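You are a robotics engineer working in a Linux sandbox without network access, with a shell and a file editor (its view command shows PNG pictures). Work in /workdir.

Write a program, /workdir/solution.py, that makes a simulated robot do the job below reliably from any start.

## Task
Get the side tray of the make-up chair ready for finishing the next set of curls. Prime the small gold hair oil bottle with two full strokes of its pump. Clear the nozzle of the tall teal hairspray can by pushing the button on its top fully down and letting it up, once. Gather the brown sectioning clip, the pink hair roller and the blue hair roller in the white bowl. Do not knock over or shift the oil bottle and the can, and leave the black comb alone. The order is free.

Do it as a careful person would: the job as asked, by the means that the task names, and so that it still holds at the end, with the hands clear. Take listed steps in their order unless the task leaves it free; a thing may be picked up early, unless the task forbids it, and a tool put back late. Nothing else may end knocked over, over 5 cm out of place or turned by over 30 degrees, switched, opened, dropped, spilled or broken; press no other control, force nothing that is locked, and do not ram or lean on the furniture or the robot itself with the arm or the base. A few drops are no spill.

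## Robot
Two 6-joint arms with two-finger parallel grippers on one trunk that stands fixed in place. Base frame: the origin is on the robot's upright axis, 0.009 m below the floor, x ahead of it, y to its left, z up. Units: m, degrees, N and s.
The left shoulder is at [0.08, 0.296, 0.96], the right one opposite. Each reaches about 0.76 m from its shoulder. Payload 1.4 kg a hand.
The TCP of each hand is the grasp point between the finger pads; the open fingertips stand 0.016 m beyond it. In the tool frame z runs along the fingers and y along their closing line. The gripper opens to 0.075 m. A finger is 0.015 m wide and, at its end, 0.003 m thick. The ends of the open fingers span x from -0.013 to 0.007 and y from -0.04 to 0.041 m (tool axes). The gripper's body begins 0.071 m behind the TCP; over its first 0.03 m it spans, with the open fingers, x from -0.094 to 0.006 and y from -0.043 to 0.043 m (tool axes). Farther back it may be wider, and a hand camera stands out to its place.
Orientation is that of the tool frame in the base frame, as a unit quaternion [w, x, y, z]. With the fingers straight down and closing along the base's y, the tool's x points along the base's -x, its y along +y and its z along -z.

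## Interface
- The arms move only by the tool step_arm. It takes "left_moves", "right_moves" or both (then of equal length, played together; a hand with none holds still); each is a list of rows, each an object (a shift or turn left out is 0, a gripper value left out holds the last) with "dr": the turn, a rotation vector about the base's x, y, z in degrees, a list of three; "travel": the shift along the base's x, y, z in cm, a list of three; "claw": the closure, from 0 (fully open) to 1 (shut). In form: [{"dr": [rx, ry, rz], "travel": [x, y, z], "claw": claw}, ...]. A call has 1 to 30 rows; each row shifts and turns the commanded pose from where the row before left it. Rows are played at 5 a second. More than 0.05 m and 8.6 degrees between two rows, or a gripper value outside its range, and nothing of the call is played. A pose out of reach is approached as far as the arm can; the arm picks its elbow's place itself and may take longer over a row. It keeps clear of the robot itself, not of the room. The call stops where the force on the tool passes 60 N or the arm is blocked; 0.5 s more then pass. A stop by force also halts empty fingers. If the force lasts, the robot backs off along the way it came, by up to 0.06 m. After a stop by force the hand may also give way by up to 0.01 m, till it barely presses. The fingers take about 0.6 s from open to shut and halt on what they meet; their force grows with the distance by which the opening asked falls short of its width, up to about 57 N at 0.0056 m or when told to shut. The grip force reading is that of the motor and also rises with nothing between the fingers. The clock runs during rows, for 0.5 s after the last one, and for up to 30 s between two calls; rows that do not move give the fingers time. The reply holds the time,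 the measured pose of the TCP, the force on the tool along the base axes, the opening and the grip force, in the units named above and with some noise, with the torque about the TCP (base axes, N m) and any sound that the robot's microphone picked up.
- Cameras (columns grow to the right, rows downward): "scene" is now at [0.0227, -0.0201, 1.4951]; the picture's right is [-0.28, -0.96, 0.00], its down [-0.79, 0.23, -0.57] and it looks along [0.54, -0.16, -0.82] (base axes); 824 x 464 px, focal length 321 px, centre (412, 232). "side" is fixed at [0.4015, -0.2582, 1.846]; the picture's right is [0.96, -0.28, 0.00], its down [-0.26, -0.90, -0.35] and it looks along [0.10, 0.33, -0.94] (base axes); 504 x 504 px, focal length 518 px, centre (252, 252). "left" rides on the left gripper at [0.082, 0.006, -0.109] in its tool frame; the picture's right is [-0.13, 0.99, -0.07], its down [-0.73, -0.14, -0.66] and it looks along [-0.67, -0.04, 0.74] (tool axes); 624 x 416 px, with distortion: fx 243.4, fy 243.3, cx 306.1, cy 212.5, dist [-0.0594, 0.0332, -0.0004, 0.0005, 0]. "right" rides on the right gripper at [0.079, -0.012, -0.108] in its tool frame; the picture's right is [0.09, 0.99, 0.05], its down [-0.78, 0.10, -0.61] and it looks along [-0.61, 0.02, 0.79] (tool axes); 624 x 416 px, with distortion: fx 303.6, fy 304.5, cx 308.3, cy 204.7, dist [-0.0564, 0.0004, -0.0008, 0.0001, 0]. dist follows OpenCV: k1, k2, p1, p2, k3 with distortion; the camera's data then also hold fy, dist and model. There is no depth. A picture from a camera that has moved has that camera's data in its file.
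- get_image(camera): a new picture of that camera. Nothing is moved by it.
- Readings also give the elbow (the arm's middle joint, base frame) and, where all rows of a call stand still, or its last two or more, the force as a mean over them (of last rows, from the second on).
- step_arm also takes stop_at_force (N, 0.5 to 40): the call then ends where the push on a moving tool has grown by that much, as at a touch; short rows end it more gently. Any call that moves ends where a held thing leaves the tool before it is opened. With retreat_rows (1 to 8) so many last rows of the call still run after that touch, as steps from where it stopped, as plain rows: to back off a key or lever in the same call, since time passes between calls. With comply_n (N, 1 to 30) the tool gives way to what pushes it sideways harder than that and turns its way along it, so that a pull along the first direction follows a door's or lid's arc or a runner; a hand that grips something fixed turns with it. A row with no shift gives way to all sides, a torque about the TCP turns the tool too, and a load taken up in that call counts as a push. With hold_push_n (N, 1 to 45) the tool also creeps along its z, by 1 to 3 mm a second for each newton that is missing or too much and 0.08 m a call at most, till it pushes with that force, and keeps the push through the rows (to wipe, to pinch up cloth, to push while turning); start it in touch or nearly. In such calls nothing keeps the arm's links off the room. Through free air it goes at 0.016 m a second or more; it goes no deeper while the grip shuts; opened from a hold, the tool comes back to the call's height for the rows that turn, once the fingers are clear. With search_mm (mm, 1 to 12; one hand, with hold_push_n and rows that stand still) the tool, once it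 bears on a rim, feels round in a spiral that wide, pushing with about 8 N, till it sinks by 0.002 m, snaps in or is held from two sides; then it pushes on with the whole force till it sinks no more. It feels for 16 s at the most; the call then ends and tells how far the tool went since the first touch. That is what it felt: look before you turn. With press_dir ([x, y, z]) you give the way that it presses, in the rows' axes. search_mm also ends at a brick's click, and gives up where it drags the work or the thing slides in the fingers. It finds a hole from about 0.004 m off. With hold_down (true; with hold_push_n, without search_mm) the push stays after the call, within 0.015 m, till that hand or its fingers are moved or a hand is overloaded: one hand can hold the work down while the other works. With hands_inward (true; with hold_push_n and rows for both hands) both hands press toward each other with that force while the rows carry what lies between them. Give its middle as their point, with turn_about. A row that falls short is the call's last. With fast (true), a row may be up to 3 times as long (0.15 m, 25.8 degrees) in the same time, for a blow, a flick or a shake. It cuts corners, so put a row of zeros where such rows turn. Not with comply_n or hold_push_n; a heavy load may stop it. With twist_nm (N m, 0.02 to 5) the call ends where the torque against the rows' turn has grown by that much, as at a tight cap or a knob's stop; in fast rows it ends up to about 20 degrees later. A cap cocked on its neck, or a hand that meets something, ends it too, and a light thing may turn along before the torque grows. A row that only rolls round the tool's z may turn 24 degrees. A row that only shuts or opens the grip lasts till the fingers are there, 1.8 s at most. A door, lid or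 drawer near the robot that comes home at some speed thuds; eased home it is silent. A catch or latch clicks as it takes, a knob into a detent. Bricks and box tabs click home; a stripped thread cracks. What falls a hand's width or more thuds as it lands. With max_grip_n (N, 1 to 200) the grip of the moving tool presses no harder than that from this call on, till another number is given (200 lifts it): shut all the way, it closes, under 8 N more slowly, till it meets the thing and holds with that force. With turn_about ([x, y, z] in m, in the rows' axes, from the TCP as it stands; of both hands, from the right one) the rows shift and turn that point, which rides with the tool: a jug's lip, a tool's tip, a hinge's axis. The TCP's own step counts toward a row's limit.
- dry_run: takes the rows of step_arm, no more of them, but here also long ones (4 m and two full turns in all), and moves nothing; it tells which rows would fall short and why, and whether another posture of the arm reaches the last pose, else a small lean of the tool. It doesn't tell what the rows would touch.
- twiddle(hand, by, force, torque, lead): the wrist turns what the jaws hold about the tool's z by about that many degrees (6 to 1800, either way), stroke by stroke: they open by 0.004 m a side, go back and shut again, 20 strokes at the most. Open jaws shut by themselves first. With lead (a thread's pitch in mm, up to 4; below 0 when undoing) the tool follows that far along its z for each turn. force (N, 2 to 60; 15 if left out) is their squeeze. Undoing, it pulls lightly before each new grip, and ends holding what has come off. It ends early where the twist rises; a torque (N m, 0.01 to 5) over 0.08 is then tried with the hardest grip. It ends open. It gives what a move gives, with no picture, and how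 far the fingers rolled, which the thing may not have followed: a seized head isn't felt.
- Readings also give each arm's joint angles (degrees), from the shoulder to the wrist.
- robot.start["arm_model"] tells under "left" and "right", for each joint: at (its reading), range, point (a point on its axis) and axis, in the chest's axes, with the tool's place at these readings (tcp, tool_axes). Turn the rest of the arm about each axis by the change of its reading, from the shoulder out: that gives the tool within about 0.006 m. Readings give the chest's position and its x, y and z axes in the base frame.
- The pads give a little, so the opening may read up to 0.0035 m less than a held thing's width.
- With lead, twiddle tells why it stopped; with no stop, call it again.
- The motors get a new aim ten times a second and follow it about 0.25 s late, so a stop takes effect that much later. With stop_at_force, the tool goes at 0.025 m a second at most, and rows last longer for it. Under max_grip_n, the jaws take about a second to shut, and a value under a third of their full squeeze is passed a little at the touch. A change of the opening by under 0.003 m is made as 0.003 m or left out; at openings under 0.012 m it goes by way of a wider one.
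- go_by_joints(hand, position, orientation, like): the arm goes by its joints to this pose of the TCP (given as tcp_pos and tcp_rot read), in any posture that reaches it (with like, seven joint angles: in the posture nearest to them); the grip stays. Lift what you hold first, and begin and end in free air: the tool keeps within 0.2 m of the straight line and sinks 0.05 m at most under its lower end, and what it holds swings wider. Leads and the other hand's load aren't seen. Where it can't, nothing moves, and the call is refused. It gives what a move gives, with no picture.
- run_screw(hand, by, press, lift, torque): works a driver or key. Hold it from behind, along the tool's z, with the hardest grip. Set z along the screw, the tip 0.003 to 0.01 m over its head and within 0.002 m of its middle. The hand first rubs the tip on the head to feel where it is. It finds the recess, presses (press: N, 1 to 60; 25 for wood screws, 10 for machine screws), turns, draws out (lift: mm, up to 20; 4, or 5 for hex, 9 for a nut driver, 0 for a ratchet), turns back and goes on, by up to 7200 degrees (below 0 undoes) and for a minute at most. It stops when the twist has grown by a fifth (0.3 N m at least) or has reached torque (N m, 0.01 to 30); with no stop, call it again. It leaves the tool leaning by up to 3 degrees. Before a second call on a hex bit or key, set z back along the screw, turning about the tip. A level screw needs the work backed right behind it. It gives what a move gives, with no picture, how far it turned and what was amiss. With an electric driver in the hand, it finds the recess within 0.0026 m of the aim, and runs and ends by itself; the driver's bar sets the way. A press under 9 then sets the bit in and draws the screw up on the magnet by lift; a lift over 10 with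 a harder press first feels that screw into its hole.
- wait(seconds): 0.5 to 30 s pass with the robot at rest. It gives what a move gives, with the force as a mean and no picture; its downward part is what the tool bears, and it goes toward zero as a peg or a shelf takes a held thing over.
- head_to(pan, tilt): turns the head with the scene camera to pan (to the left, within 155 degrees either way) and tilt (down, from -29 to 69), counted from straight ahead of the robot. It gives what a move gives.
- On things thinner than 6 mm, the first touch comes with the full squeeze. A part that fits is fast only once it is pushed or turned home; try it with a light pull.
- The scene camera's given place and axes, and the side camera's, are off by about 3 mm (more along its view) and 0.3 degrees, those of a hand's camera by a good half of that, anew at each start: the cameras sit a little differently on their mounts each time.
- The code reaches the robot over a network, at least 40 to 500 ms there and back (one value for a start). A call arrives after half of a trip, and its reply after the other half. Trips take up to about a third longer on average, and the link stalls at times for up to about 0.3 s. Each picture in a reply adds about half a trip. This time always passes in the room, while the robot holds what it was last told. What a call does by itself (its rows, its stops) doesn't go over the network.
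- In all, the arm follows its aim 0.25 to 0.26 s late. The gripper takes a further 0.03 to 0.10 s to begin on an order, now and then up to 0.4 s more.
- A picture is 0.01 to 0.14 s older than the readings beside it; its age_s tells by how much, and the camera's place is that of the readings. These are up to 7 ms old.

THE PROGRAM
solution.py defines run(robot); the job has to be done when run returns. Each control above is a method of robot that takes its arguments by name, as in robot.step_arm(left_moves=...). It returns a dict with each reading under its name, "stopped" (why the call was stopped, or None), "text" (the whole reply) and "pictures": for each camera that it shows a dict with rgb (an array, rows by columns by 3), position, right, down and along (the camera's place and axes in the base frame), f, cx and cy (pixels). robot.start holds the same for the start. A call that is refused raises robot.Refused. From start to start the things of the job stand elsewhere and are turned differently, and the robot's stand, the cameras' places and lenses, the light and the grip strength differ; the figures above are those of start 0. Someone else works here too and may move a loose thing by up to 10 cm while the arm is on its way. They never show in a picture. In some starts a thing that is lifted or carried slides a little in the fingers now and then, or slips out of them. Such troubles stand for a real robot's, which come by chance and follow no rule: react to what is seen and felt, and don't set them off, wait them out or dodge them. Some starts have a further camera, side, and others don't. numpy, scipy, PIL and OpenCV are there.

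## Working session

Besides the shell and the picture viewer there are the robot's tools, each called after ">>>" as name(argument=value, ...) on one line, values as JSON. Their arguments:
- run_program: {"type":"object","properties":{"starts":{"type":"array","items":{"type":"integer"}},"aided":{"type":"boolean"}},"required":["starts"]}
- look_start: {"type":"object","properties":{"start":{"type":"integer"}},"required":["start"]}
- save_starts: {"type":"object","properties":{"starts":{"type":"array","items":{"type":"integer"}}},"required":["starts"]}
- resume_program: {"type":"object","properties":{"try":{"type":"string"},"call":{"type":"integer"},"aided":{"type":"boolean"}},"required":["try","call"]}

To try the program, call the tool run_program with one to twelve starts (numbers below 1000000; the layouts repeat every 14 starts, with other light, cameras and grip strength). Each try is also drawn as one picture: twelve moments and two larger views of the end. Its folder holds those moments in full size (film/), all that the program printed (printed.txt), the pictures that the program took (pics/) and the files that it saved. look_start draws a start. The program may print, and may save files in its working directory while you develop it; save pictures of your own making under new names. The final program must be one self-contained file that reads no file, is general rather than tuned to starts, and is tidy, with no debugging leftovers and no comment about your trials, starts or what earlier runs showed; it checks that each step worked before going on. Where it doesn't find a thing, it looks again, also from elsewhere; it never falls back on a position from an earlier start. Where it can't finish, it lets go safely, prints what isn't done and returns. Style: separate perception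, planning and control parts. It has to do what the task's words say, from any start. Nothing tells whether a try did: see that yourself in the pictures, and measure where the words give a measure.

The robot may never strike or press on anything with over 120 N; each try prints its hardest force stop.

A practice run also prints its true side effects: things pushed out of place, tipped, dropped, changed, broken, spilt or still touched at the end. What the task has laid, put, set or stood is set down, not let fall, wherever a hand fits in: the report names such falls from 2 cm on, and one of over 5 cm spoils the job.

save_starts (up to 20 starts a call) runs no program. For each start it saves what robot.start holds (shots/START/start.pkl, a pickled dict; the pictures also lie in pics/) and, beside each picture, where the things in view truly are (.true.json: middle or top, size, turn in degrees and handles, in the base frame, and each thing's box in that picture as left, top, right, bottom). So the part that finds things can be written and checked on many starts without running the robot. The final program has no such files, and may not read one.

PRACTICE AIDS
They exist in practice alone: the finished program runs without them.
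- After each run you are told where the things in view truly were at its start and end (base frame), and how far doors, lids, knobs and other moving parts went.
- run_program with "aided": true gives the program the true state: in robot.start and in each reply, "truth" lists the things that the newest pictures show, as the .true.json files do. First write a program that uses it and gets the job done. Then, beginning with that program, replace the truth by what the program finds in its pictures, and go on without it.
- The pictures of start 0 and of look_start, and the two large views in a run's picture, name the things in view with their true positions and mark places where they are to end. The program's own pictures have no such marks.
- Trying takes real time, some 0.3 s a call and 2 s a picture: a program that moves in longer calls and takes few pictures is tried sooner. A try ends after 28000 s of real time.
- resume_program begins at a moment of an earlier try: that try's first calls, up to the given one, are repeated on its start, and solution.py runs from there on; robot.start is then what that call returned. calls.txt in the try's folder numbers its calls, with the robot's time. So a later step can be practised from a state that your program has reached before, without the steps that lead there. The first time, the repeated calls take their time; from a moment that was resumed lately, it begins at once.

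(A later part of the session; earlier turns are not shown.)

```bash
cd /workdir; cat > lst.py <<'E'
import pickle,json,glob,sys
import numpy as np
for s in range(20):
    d=pickle.load(open(f'shots/{s}/start.pkl','rb'))
    T={}
    for f in glob.glob(f'shots/{s}/pics/*.true.json'):
        for t in json.load(open(f))['things']: T[t['name']]=t
    print('==',s,list(d['pictures']),d['left_tcp_pos'],d['right_tcp_pos'],d['head pan, tilt'],d['chest position'],[round(d['pictures'][c]['f']) for c in d['pictures']],[d['pictures'][c]['rgb'].shape[:2] for c in d['pictures']])
    for n in sorted(T):
        t=T[n]
        print('   ',n.ljust(26),t['centre'],t.get('size',t.get('handles')),t.get('yaw',t.get('shut_open')),t.get('tilt',t.get('axis')),t.get('foot_top_z',t.get('pivot')))
E
python3 lst.py
```

```text
== 0 ['scene', 'right', 'left', 'side'] [0.3892, 0.2216, 0.8861] [0.3964, -0.3031, 0.8842] [-16.3, 55.4] [-0.0001, 0.0003, 0.96] [321, 304, 243, 518] [(464, 824), (416, 624), (416, 624), (504, 504)]
    brown clip jaw             [0.525, 0.135, 0.784] None [0.0, 32.0] [0.01, 0.0, 1.0] [0.52, 0.156, 0.777]
    firm hold hairspray can    [0.703, -0.042, 0.891] [0.055, 0.055, 0.227] 69.0 0 [0.777, 1.004]
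    hair oil bottle            [0.68, -0.105, 0.836] [0.046, 0.046, 0.118] 127.0 0 [0.777, 0.895]
    medium hair roller         [0.419, 0.121, 0.795] [0.063, 0.035, 0.035] 97.0 0 [0.777, 0.812]
    oil pump                   [0.682, -0.103, 0.908] [[0.68, -0.105, 0.917]] [0.0, 0.007] [0.0, 0.0, -1.0] None
    sectioning clip            [0.514, 0.134, 0.784] [0.107, 0.014, 0.013] 90.0 1 [0.777, 0.791]
    small hair roller          [0.475, 0.063, 0.791] [0.063, 0.027, 0.027] 97.0 0 [0.777, 0.804]
    tail comb                  [0.632, 0.129, 0.779] [0.215, 0.026, 0.004] 137.0 0 [0.777, 0.781]
    teal hairspray button      [0.703, -0.042, 1.014] [[0.703, -0.042, 1.023]] [0.0, 0.003] [0.0, 0.0, -1.0] None
    tint bowl                  [0.579, 0.017, 0.808] [0.136, 0.133, 0.06] 97.0 0 [0.777, 0.838]
== 1 ['scene', 'right', 'left', 'side'] [0.3079, 0.3, 0.8849] [0.3966, -0.3008, 0.8847] [-28.6, 50.4] [0.0001, -0.0, 0.96] [368, 285, 249, 508] [(464, 824), (416, 624), (416, 624), (504, 504)]
    brown clip jaw             [0.497, 0.0, 0.783] None [0.0, 32.0] [0.01, 0.01, 1.0] [0.478, 0.008, 0.777]
    firm hold hairspray can    [0.68, -0.218, 0.89] [0.055, 0.055, 0.227] 69.0 0 [0.777, 1.004]
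    hair oil bottle            [0.657, -0.281, 0.836] [0.046, 0.046, 0.118] 127.0 0 [0.777, 0.895]
    medium hair roller         [0.396, -0.054, 0.794] [0.063, 0.035, 0.035] 97.0 0 [0.777, 0.811]
    oil pump                   [0.659, -0.279, 0.907] [[0.657, -0.281, 0.917]] [0.0, 0.007] [0.0, 0.0, -1.0] None
    sectioning clip            [0.491, -0.01, 0.783] [0.107, 0.014, 0.013] 142.0 1 [0.777, 0.79]
    small hair roller          [0.452, -0.113, 0.79] [0.063, 0.027, 0.027] 97.0 0 [0.777, 0.804]
    tail comb                  [0.61, -0.047, 0.779] [0.215, 0.026, 0.004] 137.0 0 [0.777, 0.781]
    teal hairspray button      [0.68, -0.218, 1.014] [[0.68, -0.218, 1.023]] [0.0, 0.003] [0.0, 0.0, -1.0] None
    tint bowl                  [0.556, -0.159, 0.807] [0.136, 0.133, 0.06] 97.0 0 [0.777, 0.837]
== 2 ['scene', 'right', 'left', 'side'] [0.3976, 0.2976, 0.8872] [0.395, -0.3034, 0.8856] [0.7, 41.8] [0.0001, 0.0, 0.9599] [277, 240, 260, 499] [(464, 824), (416, 624), (416, 624), (504, 504)]
    brown clip jaw             [0.575, 0.22, 0.776] None [0.0, 32.0] [0.01, 0.01, 1.0] [0.557, 0.23, 0.769]
    firm hold hairspray can    [0.73, 0.006, 0.883] [0.055, 0.055, 0.227] 68.0 0 [0.769, 0.996]
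    hair oil bottle            [0.706, -0.056, 0.828] [0.046, 0.046, 0.118] 126.0 0 [0.769, 0.887]
    medium hair roller         [0.45, 0.177, 0.787] [0.063, 0.035, 0.035] 96.0 0 [0.769, 0.804]
    oil pump                   [0.707, -0.054, 0.899] [[0.706, -0.056, 0.909]] [0.0, 0.007] [0.0, 0.0, -1.0] None
    sectioning clip            [0.568, 0.211, 0.776] [0.107, 0.014, 0.013] 137.0 1 [0.769, 0.782]
    small hair roller          [0.504, 0.117, 0.783] [0.063, 0.027, 0.027] 96.0 0 [0.769, 0.796]
    tail comb                  [0.664, 0.179, 0.771] [0.215, 0.026, 0.004] 136.0 0 [0.769, 0.773]
    teal hairspray button      [0.73, 0.006, 1.006] [[0.73, 0.006, 1.015]] [0.0, 0.003] [0.0, 0.0, -1.0] None
    tint bowl                  [0.608, 0.069, 0.8] [0.136, 0.133, 0.06] 96.0 0 [0.769, 0.83]
== 3 ['scene', 'right', 'left', 'side'] [0.398, 0.3029, 0.8854] [0.3965, -0.2985, 0.8844] [-8.8, 37.5] [0.0, -0.0001, 0.96] [278, 265, 291, 662] [(464, 824), (416, 624), (416, 624), (504, 504)]
    brown clip jaw             [0.649, 0.144, 0.766] None [0.0, 32.0] [0.01, 0.0, 1.0] [0.652, 0.165, 0.759]
    firm hold hairspray can    [0.621, -0.138, 0.872] [0.055, 0.055, 0.227] 23.0 0 [0.759, 0.986]
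    hair oil bottle            [0.56, -0.164, 0.818] [0.046, 0.046, 0.118] 81.0 0 [0.759, 0.877]
    medium hair roller         [0.542, 0.18, 0.776] [0.063, 0.035, 0.035] 51.0 0 [0.759, 0.794]
    oil pump                   [0.562, -0.165, 0.889] [[0.56, -0.164, 0.899]] [0.0, 0.007] [0.0, 0.0, -1.0] None
    sectioning clip            [0.638, 0.147, 0.766] [0.107, 0.014, 0.013] 69.0 1 [0.759, 0.772]
    small hair roller          [0.539, 0.1, 0.773] [0.063, 0.027, 0.027] 51.0 0 [0.759, 0.786]
    tail comb                  [0.695, 0.031, 0.761] [0.215, 0.026, 0.004] 91.0 0 [0.759, 0.763]
    teal hairspray button      [0.621, -0.138, 0.996] [[0.621, -0.138, 1.005]] [0.0, 0.003] [0.0, 0.0, -1.0] None
    tint bowl                  [0.578, -0.007, 0.789] [0.136, 0.133, 0.06] 51.0 0 [0.759, 0.819]
== 4 ['scene', 'right', 'left', 'side'] [0.3976, 0.2967, 0.8851] [0.1912, -0.6255, 0.8819] [-12.4, 45.0] [0.0, -0.0001, 0.9602] [277, 288, 265, 670] [(464, 824), (416, 624), (416, 624), (504, 504)]
    brown clip jaw             [0.413, -0.103, 0.777] None [0.0, 32.0] [0.01, 0.01, 1.0] [0.395, -0.094, 0.771]
    hair oil bottle            [0.536, -0.393, 0.83] [0.046, 0.046, 0.118] 117.0 0 [0.771, 0.889]
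    medium hair roller         [0.319, -0.125, 0.788] [0.063, 0.035, 0.035] 87.0 0 [0.771, 0.805]
    oil pump                   [0.538, -0.392, 0.901] [[0.536, -0.393, 0.911]] [0.0, 0.007] [0.0, 0.0, -1.0] None
    sectioning clip            [0.407, -0.113, 0.777] [0.107, 0.014, 0.013] 139.0 1 [0.771, 0.784]
    small hair roller          [0.363, -0.192, 0.784] [0.063, 0.027, 0.027] 87.0 0 [0.771, 0.798]
    teal hairspray button      [0.569, -0.336, 1.007] [[0.569, -0.336, 1.017]] [0.0, 0.003] [0.0, 0.0, -1.0] None
    tint bowl                  [0.458, -0.256, 0.801] [0.136, 0.133, 0.06] 87.0 0 [0.771, 0.831]
== 5 ['scene', 'right', 'left', 'side'] [0.3, 0.2438, 0.8851] [0.398, -0.301, 0.8843] [26.1, 66.0] [0.0, -0.0001, 0.96] [278, 294, 254, 692] [(464, 824), (416, 624), (416, 624), (504, 504)]
    brown clip jaw             [0.368, 0.175, 0.771] None [0.0, 32.0] [-0.01, -0.01, 1.0] [0.388, 0.169, 0.765]
    firm hold hairspray can    [0.561, 0.002, 0.878] [0.055, 0.055, 0.227] 67.0 0 [0.765, 0.992]
    hair oil bottle            [0.537, -0.06, 0.824] [0.046, 0.046, 0.118] 125.0 0 [0.765, 0.883]
    medium hair roller         [0.283, 0.174, 0.782] [0.063, 0.035, 0.035] 95.0 0 [0.765, 0.799]
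    oil pump                   [0.539, -0.058, 0.895] [[0.537, -0.06, 0.905]] [0.0, 0.007] [0.0, 0.0, -1.0] None
    sectioning clip            [0.372, 0.185, 0.771] [0.107, 0.014, 0.013] -30.0 1 [0.765, 0.778]
    small hair roller          [0.337, 0.114, 0.778] [0.063, 0.027, 0.027] 95.0 0 [0.765, 0.792]
    tail comb                  [0.496, 0.175, 0.767] [0.215, 0.026, 0.004] 135.0 0 [0.765, 0.769]
    teal hairspray button      [0.561, 0.002, 1.002] [[0.561, 0.002, 1.011]] [0.0, 0.003] [0.0, 0.0, -1.0] None
    tint bowl                  [0.439, 0.065, 0.795] [0.136, 0.133, 0.06] 95.0 0 [0.765, 0.825]
== 6 ['scene', 'right', 'left', 'side'] [0.3066, 0.3028, 0.885] [0.2226, -0.6143, 0.8817] [-41.2, 52.5] [0.0, -0.0, 0.96] [343, 265, 309, 686] [(464, 824), (416, 624), (416, 624), (504, 504)]
    brown clip jaw             [0.407, -0.056, 0.778] None [0.0, 32.0] [-0.01, 0.0, 1.0] [0.408, -0.077, 0.771]
    hair oil bottle            [0.54, -0.339, 0.83] [0.046, 0.046, 0.118] 118.0 0 [0.771, 0.889]
    medium hair roller         [0.315, -0.077, 0.788] [0.063, 0.035, 0.035] 88.0 0 [0.771, 0.806]
    oil pump                   [0.542, -0.338, 0.901] [[0.54, -0.339, 0.911]] [0.0, 0.007] [0.0, 0.0, -1.0] None
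    sectioning clip            [0.419, -0.057, 0.778] [0.107, 0.014, 0.013] -102.0 1 [0.771, 0.784]
    small hair roller          [0.362, -0.143, 0.785] [0.063, 0.027, 0.027] 88.0 0 [0.771, 0.798]
    teal hairspray button      [0.571, -0.281, 1.008] [[0.571, -0.281, 1.017]] [0.0, 0.003] [0.0, 0.0, -1.0] None
    tint bowl                  [0.458, -0.204, 0.801] [0.136, 0.133, 0.06] 88.0 0 [0.771, 0.832]
== 7 ['scene', 'right', 'left', 'side'] [0.2989, 0.2419, 0.8856] [0.3975, -0.3027, 0.8845] [-16.0, 56.5] [-0.0001, -0.0, 0.9599] [362, 306, 298, 568] [(464, 824), (416, 624), (416, 624), (504, 504)]
    brown clip jaw             [0.353, 0.156, 0.773] None [0.0, 32.0] [-0.01, 0.0, 1.0] [0.356, 0.135, 0.767]
    firm hold hairspray can    [0.539, -0.035, 0.88] [0.055, 0.055, 0.227] 66.0 0 [0.767, 0.994]
    hair oil bottle            [0.513, -0.095, 0.826] [0.046, 0.046, 0.118] 124.0 0 [0.767, 0.885]
    make-up chair              [0.671, 0.255, 0.615] [0.874, 0.736, 1.232] 48.0 0 [-0.001, 1.231]
    medium hair roller         [0.265, 0.145, 0.784] [0.063, 0.035, 0.035] 94.0 0 [0.767, 0.801]
    oil pump                   [0.515, -0.094, 0.897] [[0.513, -0.095, 0.907]] [0.0, 0.007] [0.0, 0.0, -1.0] None
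    sectioning clip            [0.364, 0.156, 0.773] [0.107, 0.014, 0.013] -93.0 1 [0.767, 0.78]
    small hair roller          [0.317, 0.083, 0.78] [0.063, 0.027, 0.027] 94.0 0 [0.767, 0.794]
    tail comb                  [0.478, 0.14, 0.769] [0.215, 0.026, 0.004] 134.0 0 [0.767, 0.771]
    teal hairspray button      [0.539, -0.035, 1.004] [[0.539, -0.035, 1.013]] [0.0, 0.003] [0.0, 0.0, -1.0] None
    tint bowl                  [0.419, 0.032, 0.797] [0.136, 0.133, 0.06] 94.0 0 [0.767, 0.827]
== 8 ['scene', 'right', 'left', 'side'] [0.3976, 0.3029, 0.8858] [0.2265, -0.6125, 0.8826] [-21.1, 55.9] [0.0001, 0.0001, 0.9598] [292, 271, 248, 605] [(464, 824), (416, 624), (416, 624), (504, 504)]
    brown clip jaw             [0.474, -0.107, 0.78] None [0.0, 32.0] [0.0, -0.01, 1.0] [0.494, -0.112, 0.773]
    hair oil bottle            [0.575, -0.355, 0.832] [0.046, 0.046, 0.118] 114.0 0 [0.773, 0.891]
    medium hair roller         [0.372, -0.076, 0.791] [0.063, 0.035, 0.035] 84.0 0 [0.773, 0.808]
    oil pump                   [0.577, -0.354, 0.904] [[0.575, -0.355, 0.913]] [0.0, 0.007] [0.0, 0.0, -1.0] None
    sectioning clip            [0.478, -0.097, 0.78] [0.107, 0.014, 0.013] -26.0 1 [0.773, 0.787]
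    small hair roller          [0.413, -0.145, 0.787] [0.063, 0.027, 0.027] 84.0 0 [0.773, 0.801]
    teal hairspray button      [0.611, -0.299, 1.01] [[0.611, -0.299, 1.02]] [0.0, 0.003] [0.0, 0.0, -1.0] None
    tint bowl                  [0.504, -0.213, 0.804] [0.136, 0.133, 0.06] 84.0 0 [0.773, 0.834]
== 9 ['scene', 'right', 'left', 'side'] [0.3966, 0.3004, 0.8852] [0.3967, -0.3016, 0.8841] [8.3, 59.0] [-0.0002, -0.0, 0.96] [296, 259, 254, 612] [(464, 824), (416, 624), (416, 624), (504, 504)]
    brown clip jaw             [0.573, 0.128, 0.777] None [0.0, 32.0] [-0.01, 0.01, 1.0] [0.565, 0.108, 0.77]
    firm hold hairspray can    [0.536, -0.154, 0.884] [0.055, 0.055, 0.227] 19.0 0 [0.77, 0.997]
    hair oil bottle            [0.474, -0.177, 0.829] [0.046, 0.046, 0.118] 77.0 0 [0.77, 0.888]
    medium hair roller         [0.478, 0.168, 0.788] [0.063, 0.035, 0.035] 47.0 0 [0.77, 0.805]
    oil pump                   [0.476, -0.178, 0.901] [[0.474, -0.177, 0.91]] [0.0, 0.007] [0.0, 0.0, -1.0] None
    sectioning clip            [0.583, 0.122, 0.777] [0.107, 0.014, 0.013] -126.0 1 [0.77, 0.784]
    small hair roller          [0.47, 0.088, 0.784] [0.063, 0.027, 0.027] 47.0 0 [0.77, 0.797]
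    tail comb                  [0.621, 0.009, 0.772] [0.215, 0.026, 0.004] 87.0 0 [0.77, 0.774]
    teal hairspray button      [0.536, -0.154, 1.007] [[0.536, -0.154, 1.016]] [0.0, 0.003] [0.0, 0.0, -1.0] None
    tint bowl                  [0.502, -0.021, 0.801] [0.136, 0.133, 0.06] 47.0 0 [0.77, 0.831]
== 10 ['scene', 'right', 'left', 'side'] [0.2947, 0.3765, 0.8841] [0.3932, -0.2997, 0.8844] [-10.4, 47.4] [0.0, -0.0, 0.9601] [351, 279, 275, 671] [(464, 824), (416, 624), (416, 624), (504, 504)]
    brown clip jaw             [0.43, 0.04, 0.783] None [0.0, 32.0] [-0.01, -0.01, 1.0] [0.447, 0.029, 0.776]
    firm hold hairspray can    [0.617, -0.157, 0.89] [0.055, 0.055, 0.227] 69.0 0 [0.776, 1.003]
    hair oil bottle            [0.594, -0.22, 0.835] [0.046, 0.046, 0.118] 127.0 0 [0.776, 0.894]
    medium hair roller         [0.334, 0.007, 0.793] [0.063, 0.035, 0.035] 97.0 0 [0.776, 0.811]
    oil pump                   [0.596, -0.218, 0.906] [[0.594, -0.22, 0.916]] [0.0, 0.007] [0.0, 0.0, -1.0] None
    sectioning clip            [0.437, 0.048, 0.783] [0.107, 0.014, 0.013] -45.0 1 [0.776, 0.789]
    small hair roller          [0.389, -0.051, 0.79] [0.063, 0.027, 0.027] 97.0 0 [0.776, 0.803]
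    tail comb                  [0.547, 0.014, 0.778] [0.215, 0.026, 0.004] 137.0 0 [0.776, 0.78]
    teal hairspray button      [0.617, -0.157, 1.013] [[0.617, -0.157, 1.022]] [0.0, 0.003] [0.0, 0.0, -1.0] None
    tint bowl                  [0.494, -0.098, 0.806] [0.136, 0.133, 0.06] 97.0 0 [0.776, 0.837]
== 11 ['scene', 'right', 'left', 'side'] [0.3021, 0.2442, 0.8866] [0.3981, -0.3002, 0.8854] [-8.9, 49.0] [-0.0002, 0.0001, 0.96] [319, 321, 263, 531] [(464, 824), (416, 624), (416, 624), (504, 504)]
    brown clip jaw             [0.467, 0.106, 0.775] None [0.0, 32.0] [-0.01, 0.0, 1.0] [0.47, 0.085, 0.768]
    firm hold hairspray can    [0.658, -0.109, 0.882] [0.055, 0.055, 0.227] 64.0 0 [0.768, 0.995]
    hair oil bottle            [0.63, -0.169, 0.827] [0.046, 0.046, 0.118] 122.0 0 [0.768, 0.886]
    medium hair roller         [0.39, 0.079, 0.785] [0.063, 0.035, 0.035] 92.0 0 [0.768, 0.803]
    oil pump                   [0.632, -0.168, 0.898] [[0.63, -0.169, 0.908]] [0.0, 0.007] [0.0, 0.0, -1.0] None
    sectioning clip            [0.479, 0.106, 0.775] [0.107, 0.014, 0.013] -95.0 1 [0.768, 0.781]
    small hair roller          [0.44, 0.016, 0.782] [0.063, 0.027, 0.027] 92.0 0 [0.768, 0.795]
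    tail comb                  [0.603, 0.067, 0.77] [0.215, 0.026, 0.004] 132.0 0 [0.768, 0.772]
    teal hairspray button      [0.658, -0.109, 1.005] [[0.658, -0.109, 1.014]] [0.0, 0.003] [0.0, 0.0, -1.0] None
    tint bowl                  [0.54, -0.039, 0.798] [0.136, 0.133, 0.06] 92.0 0 [0.768, 0.829]
== 12 ['scene', 'right', 'left', 'side'] [0.3966, 0.3021, 0.8876] [0.3957, -0.3005, 0.8859] [4.7, 50.9] [0.0, -0.0001, 0.9599] [314, 287, 261, 692] [(464, 824), (416, 624), (416, 624), (504, 504)]
    brown clip jaw             [0.429, 0.35, 0.782] None [0.0, 32.0] [-0.01, -0.01, 1.0] [0.442, 0.334, 0.775]
    firm hold hairspray can    [0.623, 0.139, 0.889] [0.055, 0.055, 0.227] 68.0 0 [0.775, 1.002]
    hair oil bottle            [0.599, 0.078, 0.834] [0.046, 0.046, 0.118] 126.0 0 [0.775, 0.893]
    medium hair roller         [0.342, 0.309, 0.793] [0.063, 0.035, 0.035] 96.0 0 [0.775, 0.81]
    oil pump                   [0.601, 0.079, 0.905] [[0.599, 0.078, 0.915]] [0.0, 0.007] [0.0, 0.0, -1.0] None
    sectioning clip            [0.439, 0.356, 0.782] [0.107, 0.014, 0.013] -65.0 1 [0.775, 0.788]
    small hair roller          [0.397, 0.249, 0.789] [0.063, 0.027, 0.027] 96.0 0 [0.775, 0.802]
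    tail comb                  [0.556, 0.311, 0.777] [0.215, 0.026, 0.004] 136.0 0 [0.775, 0.779]
    teal hairspray button      [0.623, 0.139, 1.012] [[0.623, 0.139, 1.021]] [0.0, 0.003] [0.0, 0.0, -1.0] None
    tint bowl                  [0.5, 0.201, 0.806] [0.136, 0.133, 0.06] 96.0 0 [0.775, 0.836]
== 13 ['scene', 'right', 'left', 'side'] [0.2896, 0.3773, 0.887] [0.3988, -0.2982, 0.8846] [-0.9, 61.4] [0.0002, 0.0, 0.96] [317, 237, 283, 568] [(464, 824), (416, 624), (416, 624), (504, 504)]
    brown clip jaw             [0.383, 0.081, 0.782] None [0.0, 32.0] [-0.01, 0.0, 1.0] [0.394, 0.063, 0.775]
    firm hold hairspray can    [0.514, -0.136, 0.889] [0.055, 0.055, 0.227] 56.0 0 [0.775, 1.002]
    hair oil bottle            [0.478, -0.191, 0.834] [0.046, 0.046, 0.118] 114.0 0 [0.775, 0.893]
    medium hair roller         [0.276, 0.089, 0.793] [0.063, 0.035, 0.035] 84.0 0 [0.775, 0.81]
    oil pump                   [0.48, -0.19, 0.905] [[0.478, -0.191, 0.915]] [0.0, 0.007] [0.0, 0.0, -1.0] None
    sectioning clip            [0.393, 0.086, 0.782] [0.107, 0.014, 0.013] -72.0 1 [0.775, 0.788]
    small hair roller          [0.317, 0.02, 0.789] [0.063, 0.027, 0.027] 84.0 0 [0.775, 0.802]
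    tail comb                  [0.486, 0.047, 0.777] [0.215, 0.026, 0.004] 124.0 0 [0.775, 0.779]
    teal hairspray button      [0.514, -0.136, 1.012] [[0.514, -0.136, 1.021]] [0.0, 0.003] [0.0, 0.0, -1.0] None
    tint bowl                  [0.408, -0.049, 0.806] [0.136, 0.133, 0.06] 84.0 0 [0.775, 0.836]
== 14 ['scene', 'right', 'left', 'side'] [0.3892, 0.2245, 0.8855] [0.3964, -0.299, 0.8841] [2.8, 48.1] [-0.0, 0.0001, 0.96] [380, 266, 246, 503] [(464, 824), (416, 624), (416, 624), (504, 504)]
    brown clip jaw             [0.525, 0.135, 0.784] None [0.0, 32.0] [0.01, 0.0, 1.0] [0.52, 0.156, 0.777]
    firm hold hairspray can    [0.703, -0.042, 0.891] [0.055, 0.055, 0.227] 69.0 0 [0.777, 1.004]
    hair oil bottle            [0.68, -0.105, 0.836] [0.046, 0.046, 0.118] 127.0 0 [0.777, 0.895]
    medium hair roller         [0.419, 0.121, 0.795] [0.063, 0.035, 0.035] 97.0 0 [0.777, 0.812]
    oil pump                   [0.682, -0.103, 0.908] [[0.68, -0.105, 0.917]] [0.0, 0.007] [0.0, 0.0, -1.0] None
    sectioning clip            [0.514, 0.134, 0.784] [0.107, 0.014, 0.013] 90.0 1 [0.777, 0.791]
    small hair roller          [0.475, 0.063, 0.791] [0.063, 0.027, 0.027] 97.0 0 [0.777, 0.804]
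    tail comb                  [0.632, 0.129, 0.779] [0.215, 0.026, 0.004] 137.0 0 [0.777, 0.781]
    teal hairspray button      [0.703, -0.042, 1.014] [[0.703, -0.042, 1.023]] [0.0, 0.003] [0.0, 0.0, -1.0] None
    tint bowl                  [0.579, 0.017, 0.808] [0.136, 0.133, 0.06] 97.0 0 [0.777, 0.838]
== 15 ['scene', 'right', 'left', 'side'] [0.308, 0.3006, 0.8847] [0.3965, -0.3005, 0.8842] [-7.3, 45.1] [0.0002, -0.0001, 0.96] [283, 279, 277, 504] [(464, 824), (416, 624), (416, 624), (504, 504)]
    brown clip jaw             [0.497, 0.0, 0.783] None [0.0, 32.0] [0.01, 0.01, 1.0] [0.478, 0.008, 0.777]
    firm hold hairspray can    [0.68, -0.218, 0.89] [0.055, 0.055, 0.227] 69.0 0 [0.777, 1.004]
    hair oil bottle            [0.657, -0.281, 0.836] [0.046, 0.046, 0.118] 127.0 0 [0.777, 0.895]
    medium hair roller         [0.396, -0.054, 0.794] [0.063, 0.035, 0.035] 97.0 0 [0.777, 0.811]
    oil pump                   [0.659, -0.279, 0.907] [[0.657, -0.281, 0.917]] [0.0, 0.007] [0.0, 0.0, -1.0] None
    sectioning clip            [0.491, -0.01, 0.783] [0.107, 0.014, 0.013] 142.0 1 [0.777, 0.79]
    small hair roller          [0.452, -0.113, 0.79] [0.063, 0.027, 0.027] 97.0 0 [0.777, 0.804]
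    tail comb                  [0.61, -0.047, 0.779] [0.215, 0.026, 0.004] 137.0 0 [0.777, 0.781]
    teal hairspray button      [0.68, -0.218, 1.014] [[0.68, -0.218, 1.023]] [0.0, 0.003] [0.0, 0.0, -1.0] None
    tint bowl                  [0.556, -0.159, 0.807] [0.136, 0.133, 0.06] 97.0 0 [0.777, 0.837]
== 16 ['scene', 'right', 'left', 'side'] [0.3976, 0.3, 0.8874] [0.3952, -0.2971, 0.8856] [12.7, 49.7] [0.0, 0.0, 0.96] [378, 268, 277, 516] [(464, 824), (416, 624), (416, 624), (504, 504)]
    brown clip jaw             [0.575, 0.22, 0.776] None [0.0, 32.0] [0.01, 0.01, 1.0] [0.557, 0.23, 0.769]
    firm hold hairspray can    [0.73, 0.006, 0.883] [0.055, 0.055, 0.227] 68.0 0 [0.769, 0.996]
    hair oil bottle            [0.706, -0.056, 0.828] [0.046, 0.046, 0.118] 126.0 0 [0.769, 0.887]
    medium hair roller         [0.45, 0.177, 0.787] [0.063, 0.035, 0.035] 96.0 0 [0.769, 0.804]
    oil pump                   [0.707, -0.054, 0.899] [[0.706, -0.056, 0.909]] [0.0, 0.007] [0.0, 0.0, -1.0] None
    sectioning clip            [0.568, 0.211, 0.776] [0.107, 0.014, 0.013] 137.0 1 [0.769, 0.782]
    small hair roller          [0.504, 0.117, 0.783] [0.063, 0.027, 0.027] 96.0 0 [0.769, 0.796]
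    tail comb                  [0.664, 0.179, 0.771] [0.215, 0.026, 0.004] 136.0 0 [0.769, 0.773]
    teal hairspray button      [0.73, 0.006, 1.006] [[0.73, 0.006, 1.015]] [0.0, 0.003] [0.0, 0.0, -1.0] None
    tint bowl                  [0.608, 0.069, 0.8] [0.136, 0.133, 0.06] 96.0 0 [0.769, 0.83]
== 17 ['scene', 'right', 'left', 'side'] [0.3979, 0.2984, 0.8861] [0.3971, -0.2999, 0.8855] [9.0, 50.8] [0.0, 0.0, 0.9601] [300, 285, 289, 548] [(464, 824), (416, 624), (416, 624), (504, 504)]
    brown clip jaw             [0.649, 0.144, 0.766] None [0.0, 32.0] [0.01, 0.0, 1.0] [0.652, 0.165, 0.759]
    firm hold hairspray can    [0.621, -0.138, 0.872] [0.055, 0.055, 0.227] 23.0 0 [0.759, 0.986]
    hair oil bottle            [0.56, -0.164, 0.818] [0.046, 0.046, 0.118] 81.0 0 [0.759, 0.877]
    medium hair roller         [0.542, 0.18, 0.776] [0.063, 0.035, 0.035] 51.0 0 [0.759, 0.794]
    oil pump                   [0.562, -0.165, 0.889] [[0.56, -0.164, 0.899]] [0.0, 0.007] [0.0, 0.0, -1.0] None
    sectioning clip            [0.638, 0.147, 0.766] [0.107, 0.014, 0.013] 69.0 1 [0.759, 0.772]
    small hair roller          [0.539, 0.1, 0.773] [0.063, 0.027, 0.027] 51.0 0 [0.759, 0.786]
    tail comb                  [0.695, 0.031, 0.761] [0.215, 0.026, 0.004] 91.0 0 [0.759, 0.763]
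    teal hairspray button      [0.621, -0.138, 0.996] [[0.621, -0.138, 1.005]] [0.0, 0.003] [0.0, 0.0, -1.0] None
    tint bowl                  [0.578, -0.007, 0.789] [0.136, 0.133, 0.06] 51.0 0 [0.759, 0.819]
== 18 ['scene', 'right', 'left', 'side'] [0.3981, 0.3026, 0.8852] [0.191, -0.6254, 0.8817] [-32.9, 53.9] [0.0, 0.0, 0.9601] [277, 266, 287, 684] [(464, 824), (416, 624), (416, 624), (504, 504)]
    brown clip jaw             [0.413, -0.103, 0.777] None [0.0, 32.0] [0.01, 0.01, 1.0] [0.395, -0.094, 0.771]
    hair oil bottle            [0.536, -0.393, 0.83] [0.046, 0.046, 0.118] 117.0 0 [0.771, 0.889]
    medium hair roller         [0.319, -0.125, 0.788] [0.063, 0.035, 0.035] 87.0 0 [0.771, 0.805]
    oil pump                   [0.538, -0.392, 0.901] [[0.536, -0.393, 0.911]] [0.0, 0.007] [0.0, 0.0, -1.0] None
    sectioning clip            [0.407, -0.113, 0.777] [0.107, 0.014, 0.013] 139.0 1 [0.771, 0.784]
    small hair roller          [0.363, -0.192, 0.784] [0.063, 0.027, 0.027] 87.0 0 [0.771, 0.798]
    teal hairspray button      [0.569, -0.336, 1.007] [[0.569, -0.336, 1.017]] [0.0, 0.003] [0.0, 0.0, -1.0] None
    tint bowl                  [0.458, -0.256, 0.801] [0.136, 0.133, 0.06] 87.0 0 [0.771, 0.831]
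== 19 ['scene', 'right', 'left', 'side'] [0.2994, 0.2448, 0.8847] [0.398, -0.2984, 0.8843] [17.7, 60.8] [-0.0, -0.0002, 0.9599] [351, 274, 277, 486] [(464, 824), (416, 624), (416, 624), (504, 504)]
    brown clip jaw             [0.368, 0.175, 0.771] None [0.0, 32.0] [-0.01, -0.01, 1.0] [0.388, 0.169, 0.765]
    firm hold hairspray can    [0.561, 0.002, 0.878] [0.055, 0.055, 0.227] 67.0 0 [0.765, 0.992]
    hair oil bottle            [0.537, -0.06, 0.824] [0.046, 0.046, 0.118] 125.0 0 [0.765, 0.883]
    medium hair roller         [0.283, 0.174, 0.782] [0.063, 0.035, 0.035] 95.0 0 [0.765, 0.799]
    oil pump                   [0.539, -0.058, 0.895] [[0.537, -0.06, 0.905]] [0.0, 0.007] [0.0, 0.0, -1.0] None
    sectioning clip            [0.372, 0.185, 0.771] [0.107, 0.014, 0.013] -30.0 1 [0.765, 0.778]
    small hair roller          [0.337, 0.114, 0.778] [0.063, 0.027, 0.027] 95.0 0 [0.765, 0.792]
    tail comb                  [0.496, 0.175, 0.767] [0.215, 0.026, 0.004] 135.0 0 [0.765, 0.769]
    teal hairspray button      [0.561, 0.002, 1.002] [[0.561, 0.002, 1.011]] [0.0, 0.003] [0.0, 0.0, -1.0] None
    tint bowl                  [0.439, 0.065, 0.795] [0.136, 0.133, 0.06] 95.0 0 [0.765, 0.825]
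```

```bash
cd /workdir; mkdir -p v; cat > mont.py <<'E'
import pickle,cv2,numpy as np
ims=[]
for s in range(14):
    d=pickle.load(open(f'shots/{s}/start.pkl','rb'))
    im=d['pictures']['scene']['rgb'][:,:,::-1].copy()
    cv2.putText(im,str(s),(10,30),0,1,(0,255,255),2)
    ims.append(im)
for k in range(0,14,6):
    g=ims[k:k+6]
    while len(g)<6: g.append(np.zeros_like(g[0]))
    cv2.imwrite(f'v/scene_{k}.png',np.vstack([np.hstack(g[i:i+2]) for i in (0,2,4)]))
E
python3 mont.py
```

```text
(no output)
```

View /workdir/v/scene_0.png

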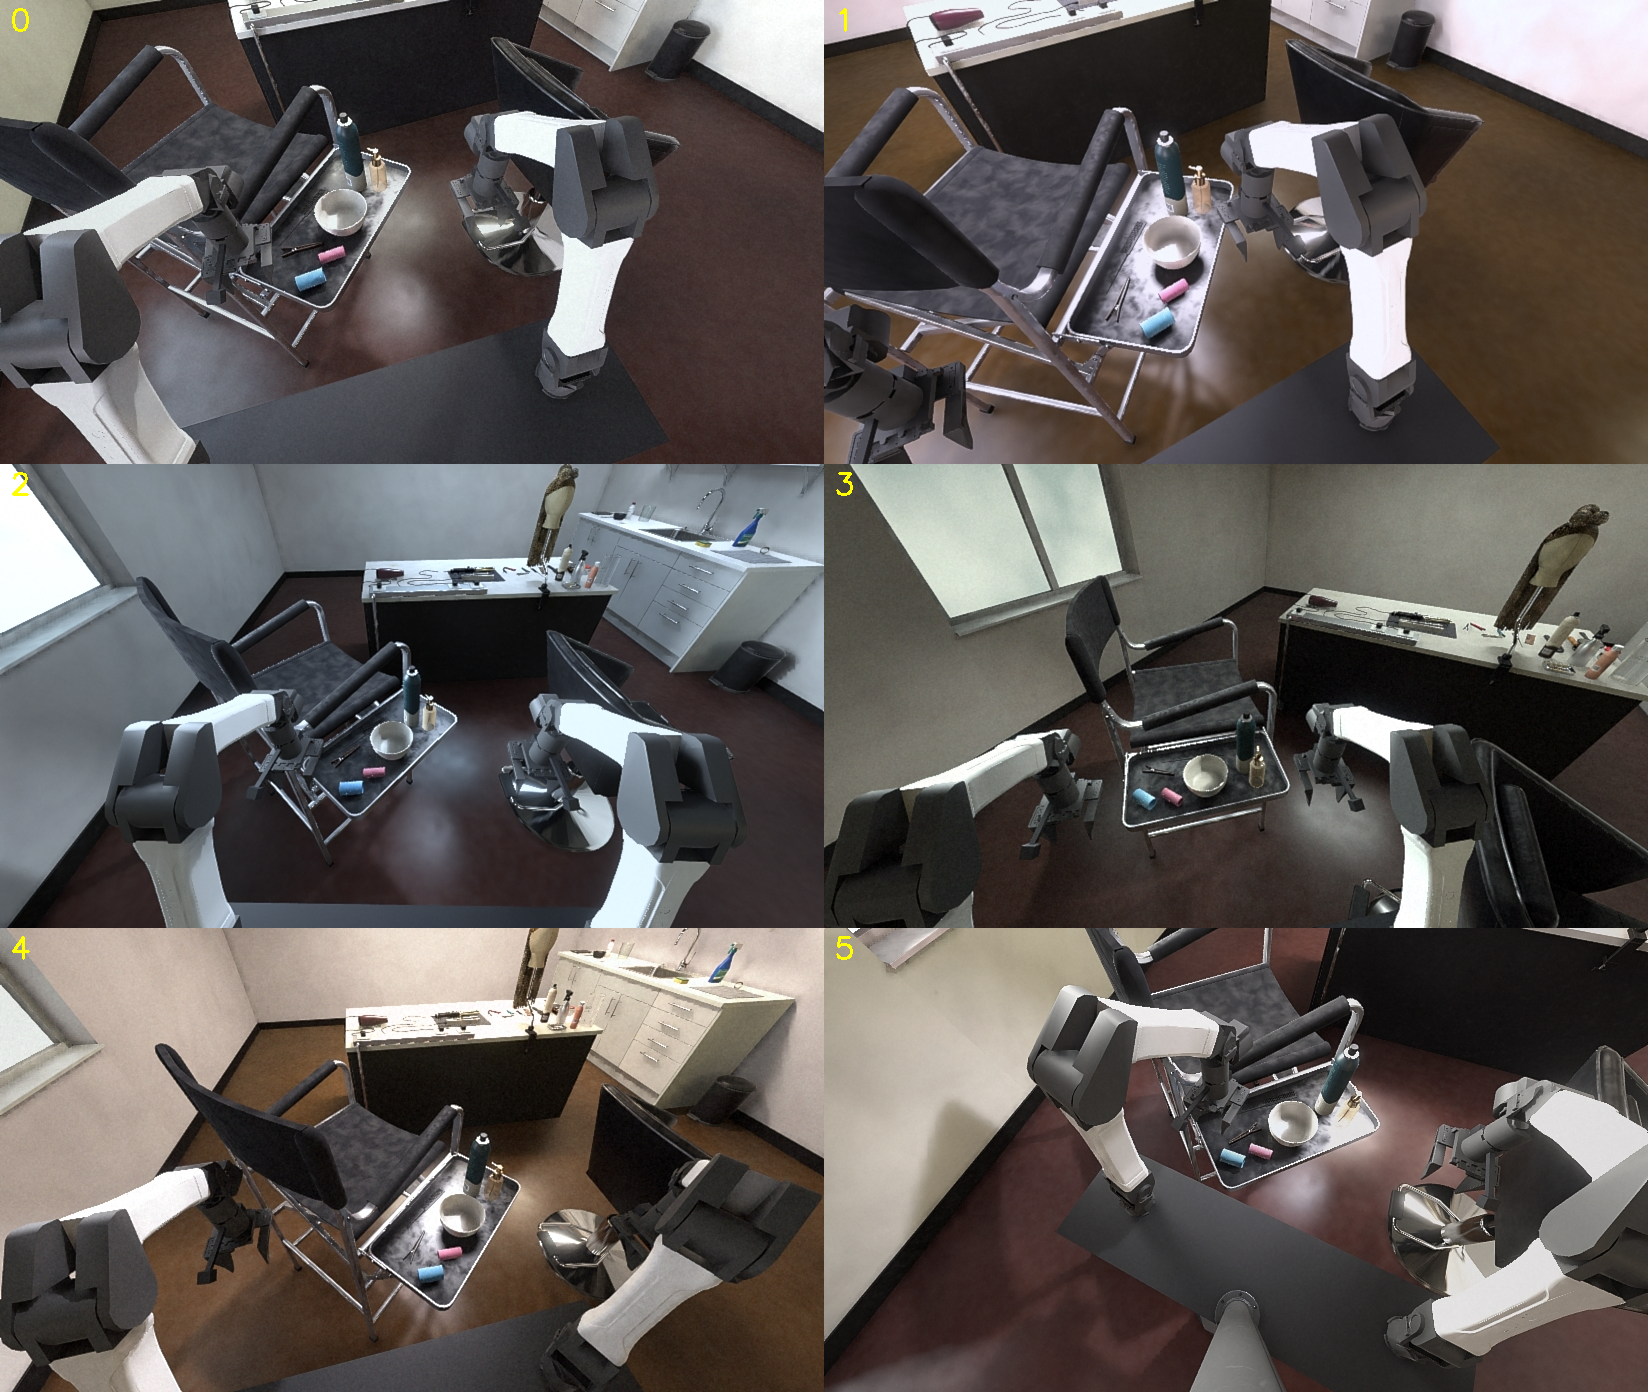

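View /workdir/v/scene_6.png

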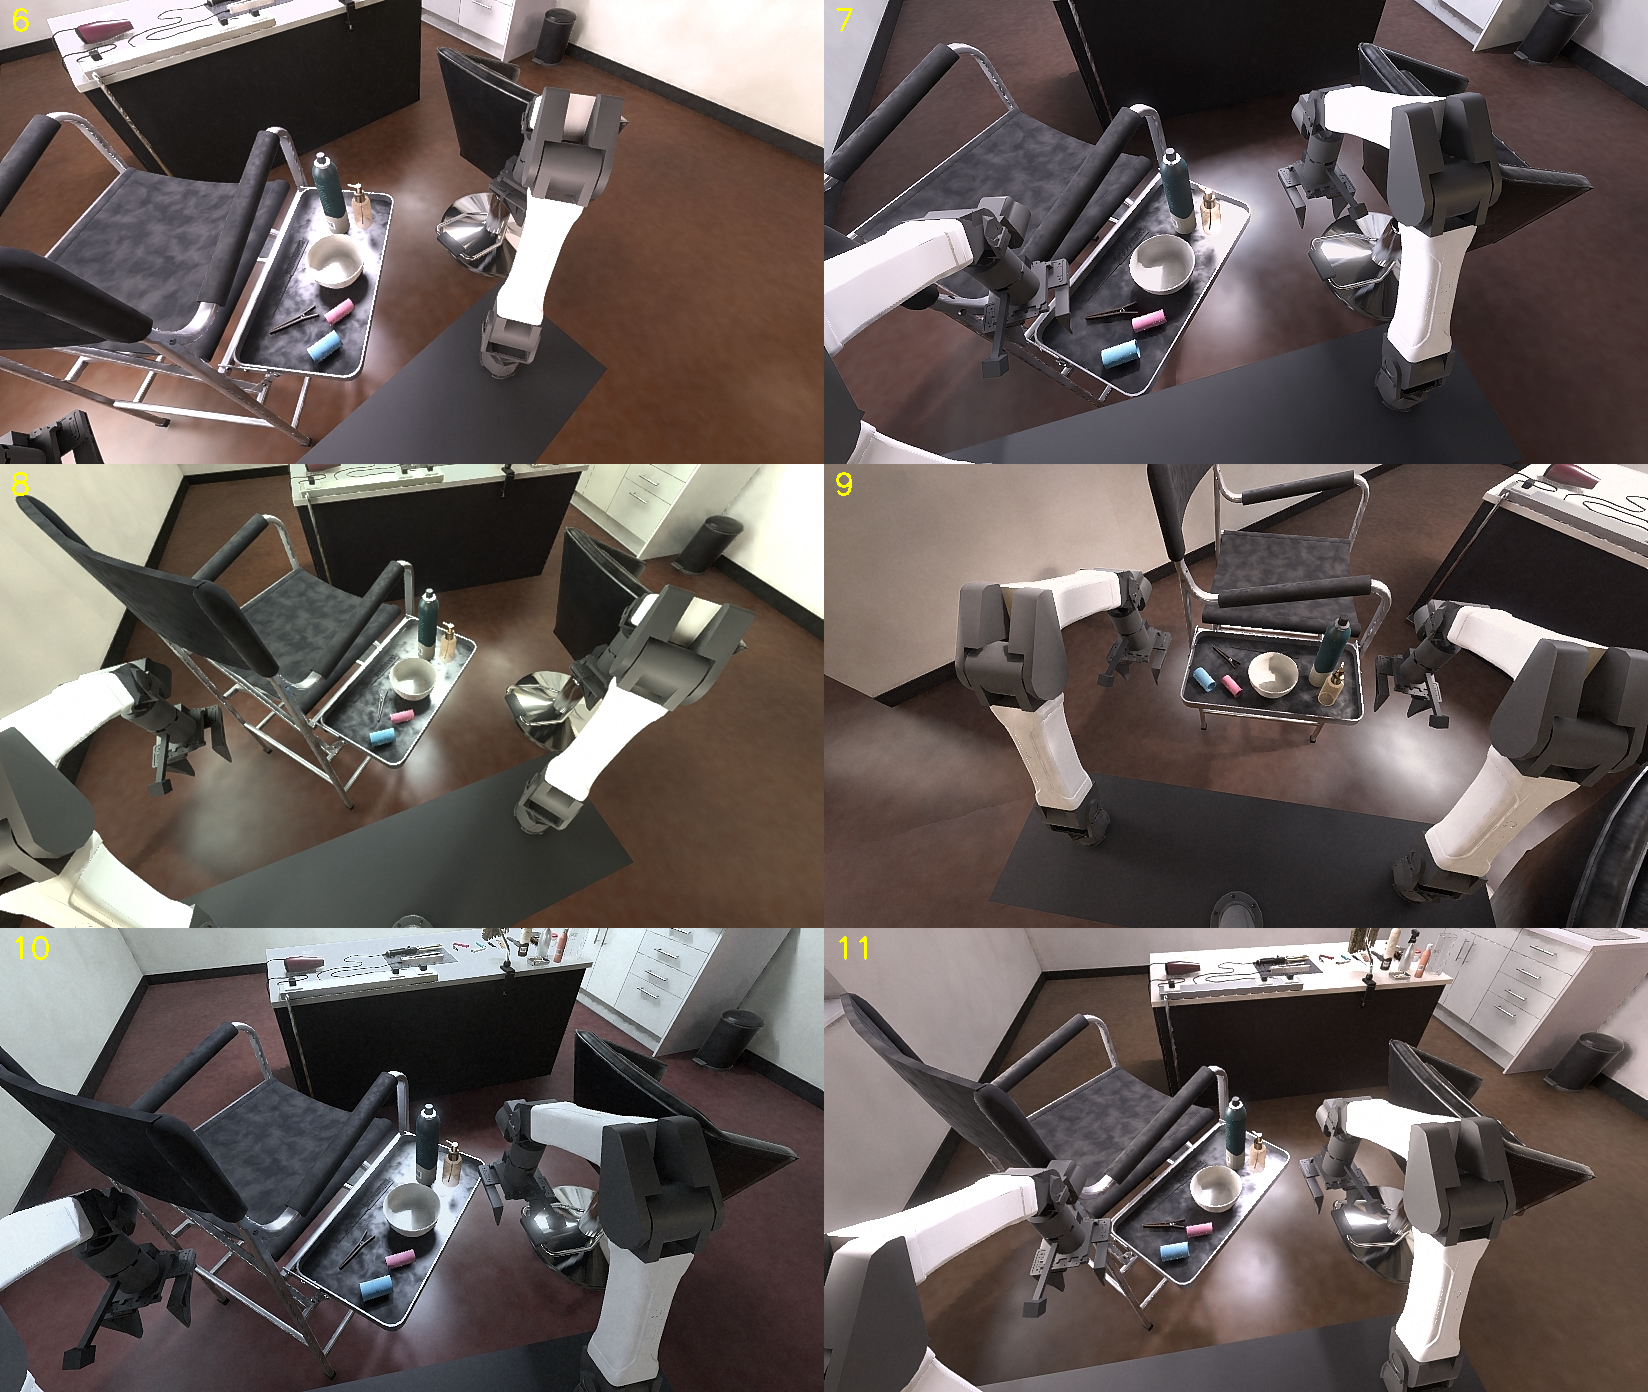

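```bash
cd /workdir; cat > common.py <<'E'
import pickle,json,glob,cv2,numpy as np
def load(s):
    d=pickle.load(open(f'/workdir/shots/{s}/start.pkl','rb'))
    T={}
    for f in glob.glob(f'/workdir/shots/{s}/pics/*.true.json'):
        for t in json.load(open(f))['things']: T[t['name']]=t
    return d,T
def proj(p,X):
    X=np.atleast_2d(np.array(X,float))-np.array(p['position'])
    x=X@np.array(p['right']);y=X@np.array(p['down']);z=X@np.array(p['along'])
    x=x/z;y=y/z
    if p.get('dist') is not None:
        k1,k2,p1,p2,k3=p['dist'];r=x*x+y*y;g=1+k1*r+k2*r*r+k3*r**3
        x,y=x*g+2*p1*x*y+p2*(r+2*x*x),y*g+p1*(r+2*y*y)+2*p2*x*y
    return np.stack([p['f']*x+p['cx'],p.get('fy',p['f'])*y+p['cy']],-1)
def grid(ims,n):
    ims=list(ims)
    while len(ims)%n: ims.append(np.zeros_like(ims[0]))
    return np.vstack([np.hstack(ims[i:i+n]) for i in range(0,len(ims),n)])
def crop(im,c,w,h,k):
    M=np.array([[k,0,-k*(c[0]-w/2)],[0,k,-k*(c[1]-h/2)]],float)
    return cv2.warpAffine(im,M,(int(w*k),int(h*k)),flags=cv2.INTER_CUBIC)
E
python3 -c "
from common import *
ims=[]
for s,c in ((6,'scene'),(6,'side'),(7,'scene'),(12,'side')):
    d,T=load(s);p=d['pictures'][c]
    ims.append(crop(p['rgb'][:,:,::-1],proj(p,T['tint bowl']['centre'])[0],*((240,240,3.2) if c=='scene' else (384,384,2))))
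cv2.imwrite('v/a.png',grid(ims,2))
ims=[]
for s,c in ((0,'left'),(5,'left'),(7,'left'),(12,'left'),(1,'right'),(10,'right')):
    d,T=load(s);p=d['pictures'][c]
    ims.append(p['rgb'][:,:,::-1])
cv2.imwrite('v/b.png',grid(ims,2))
"
```

```text
(no output)
```

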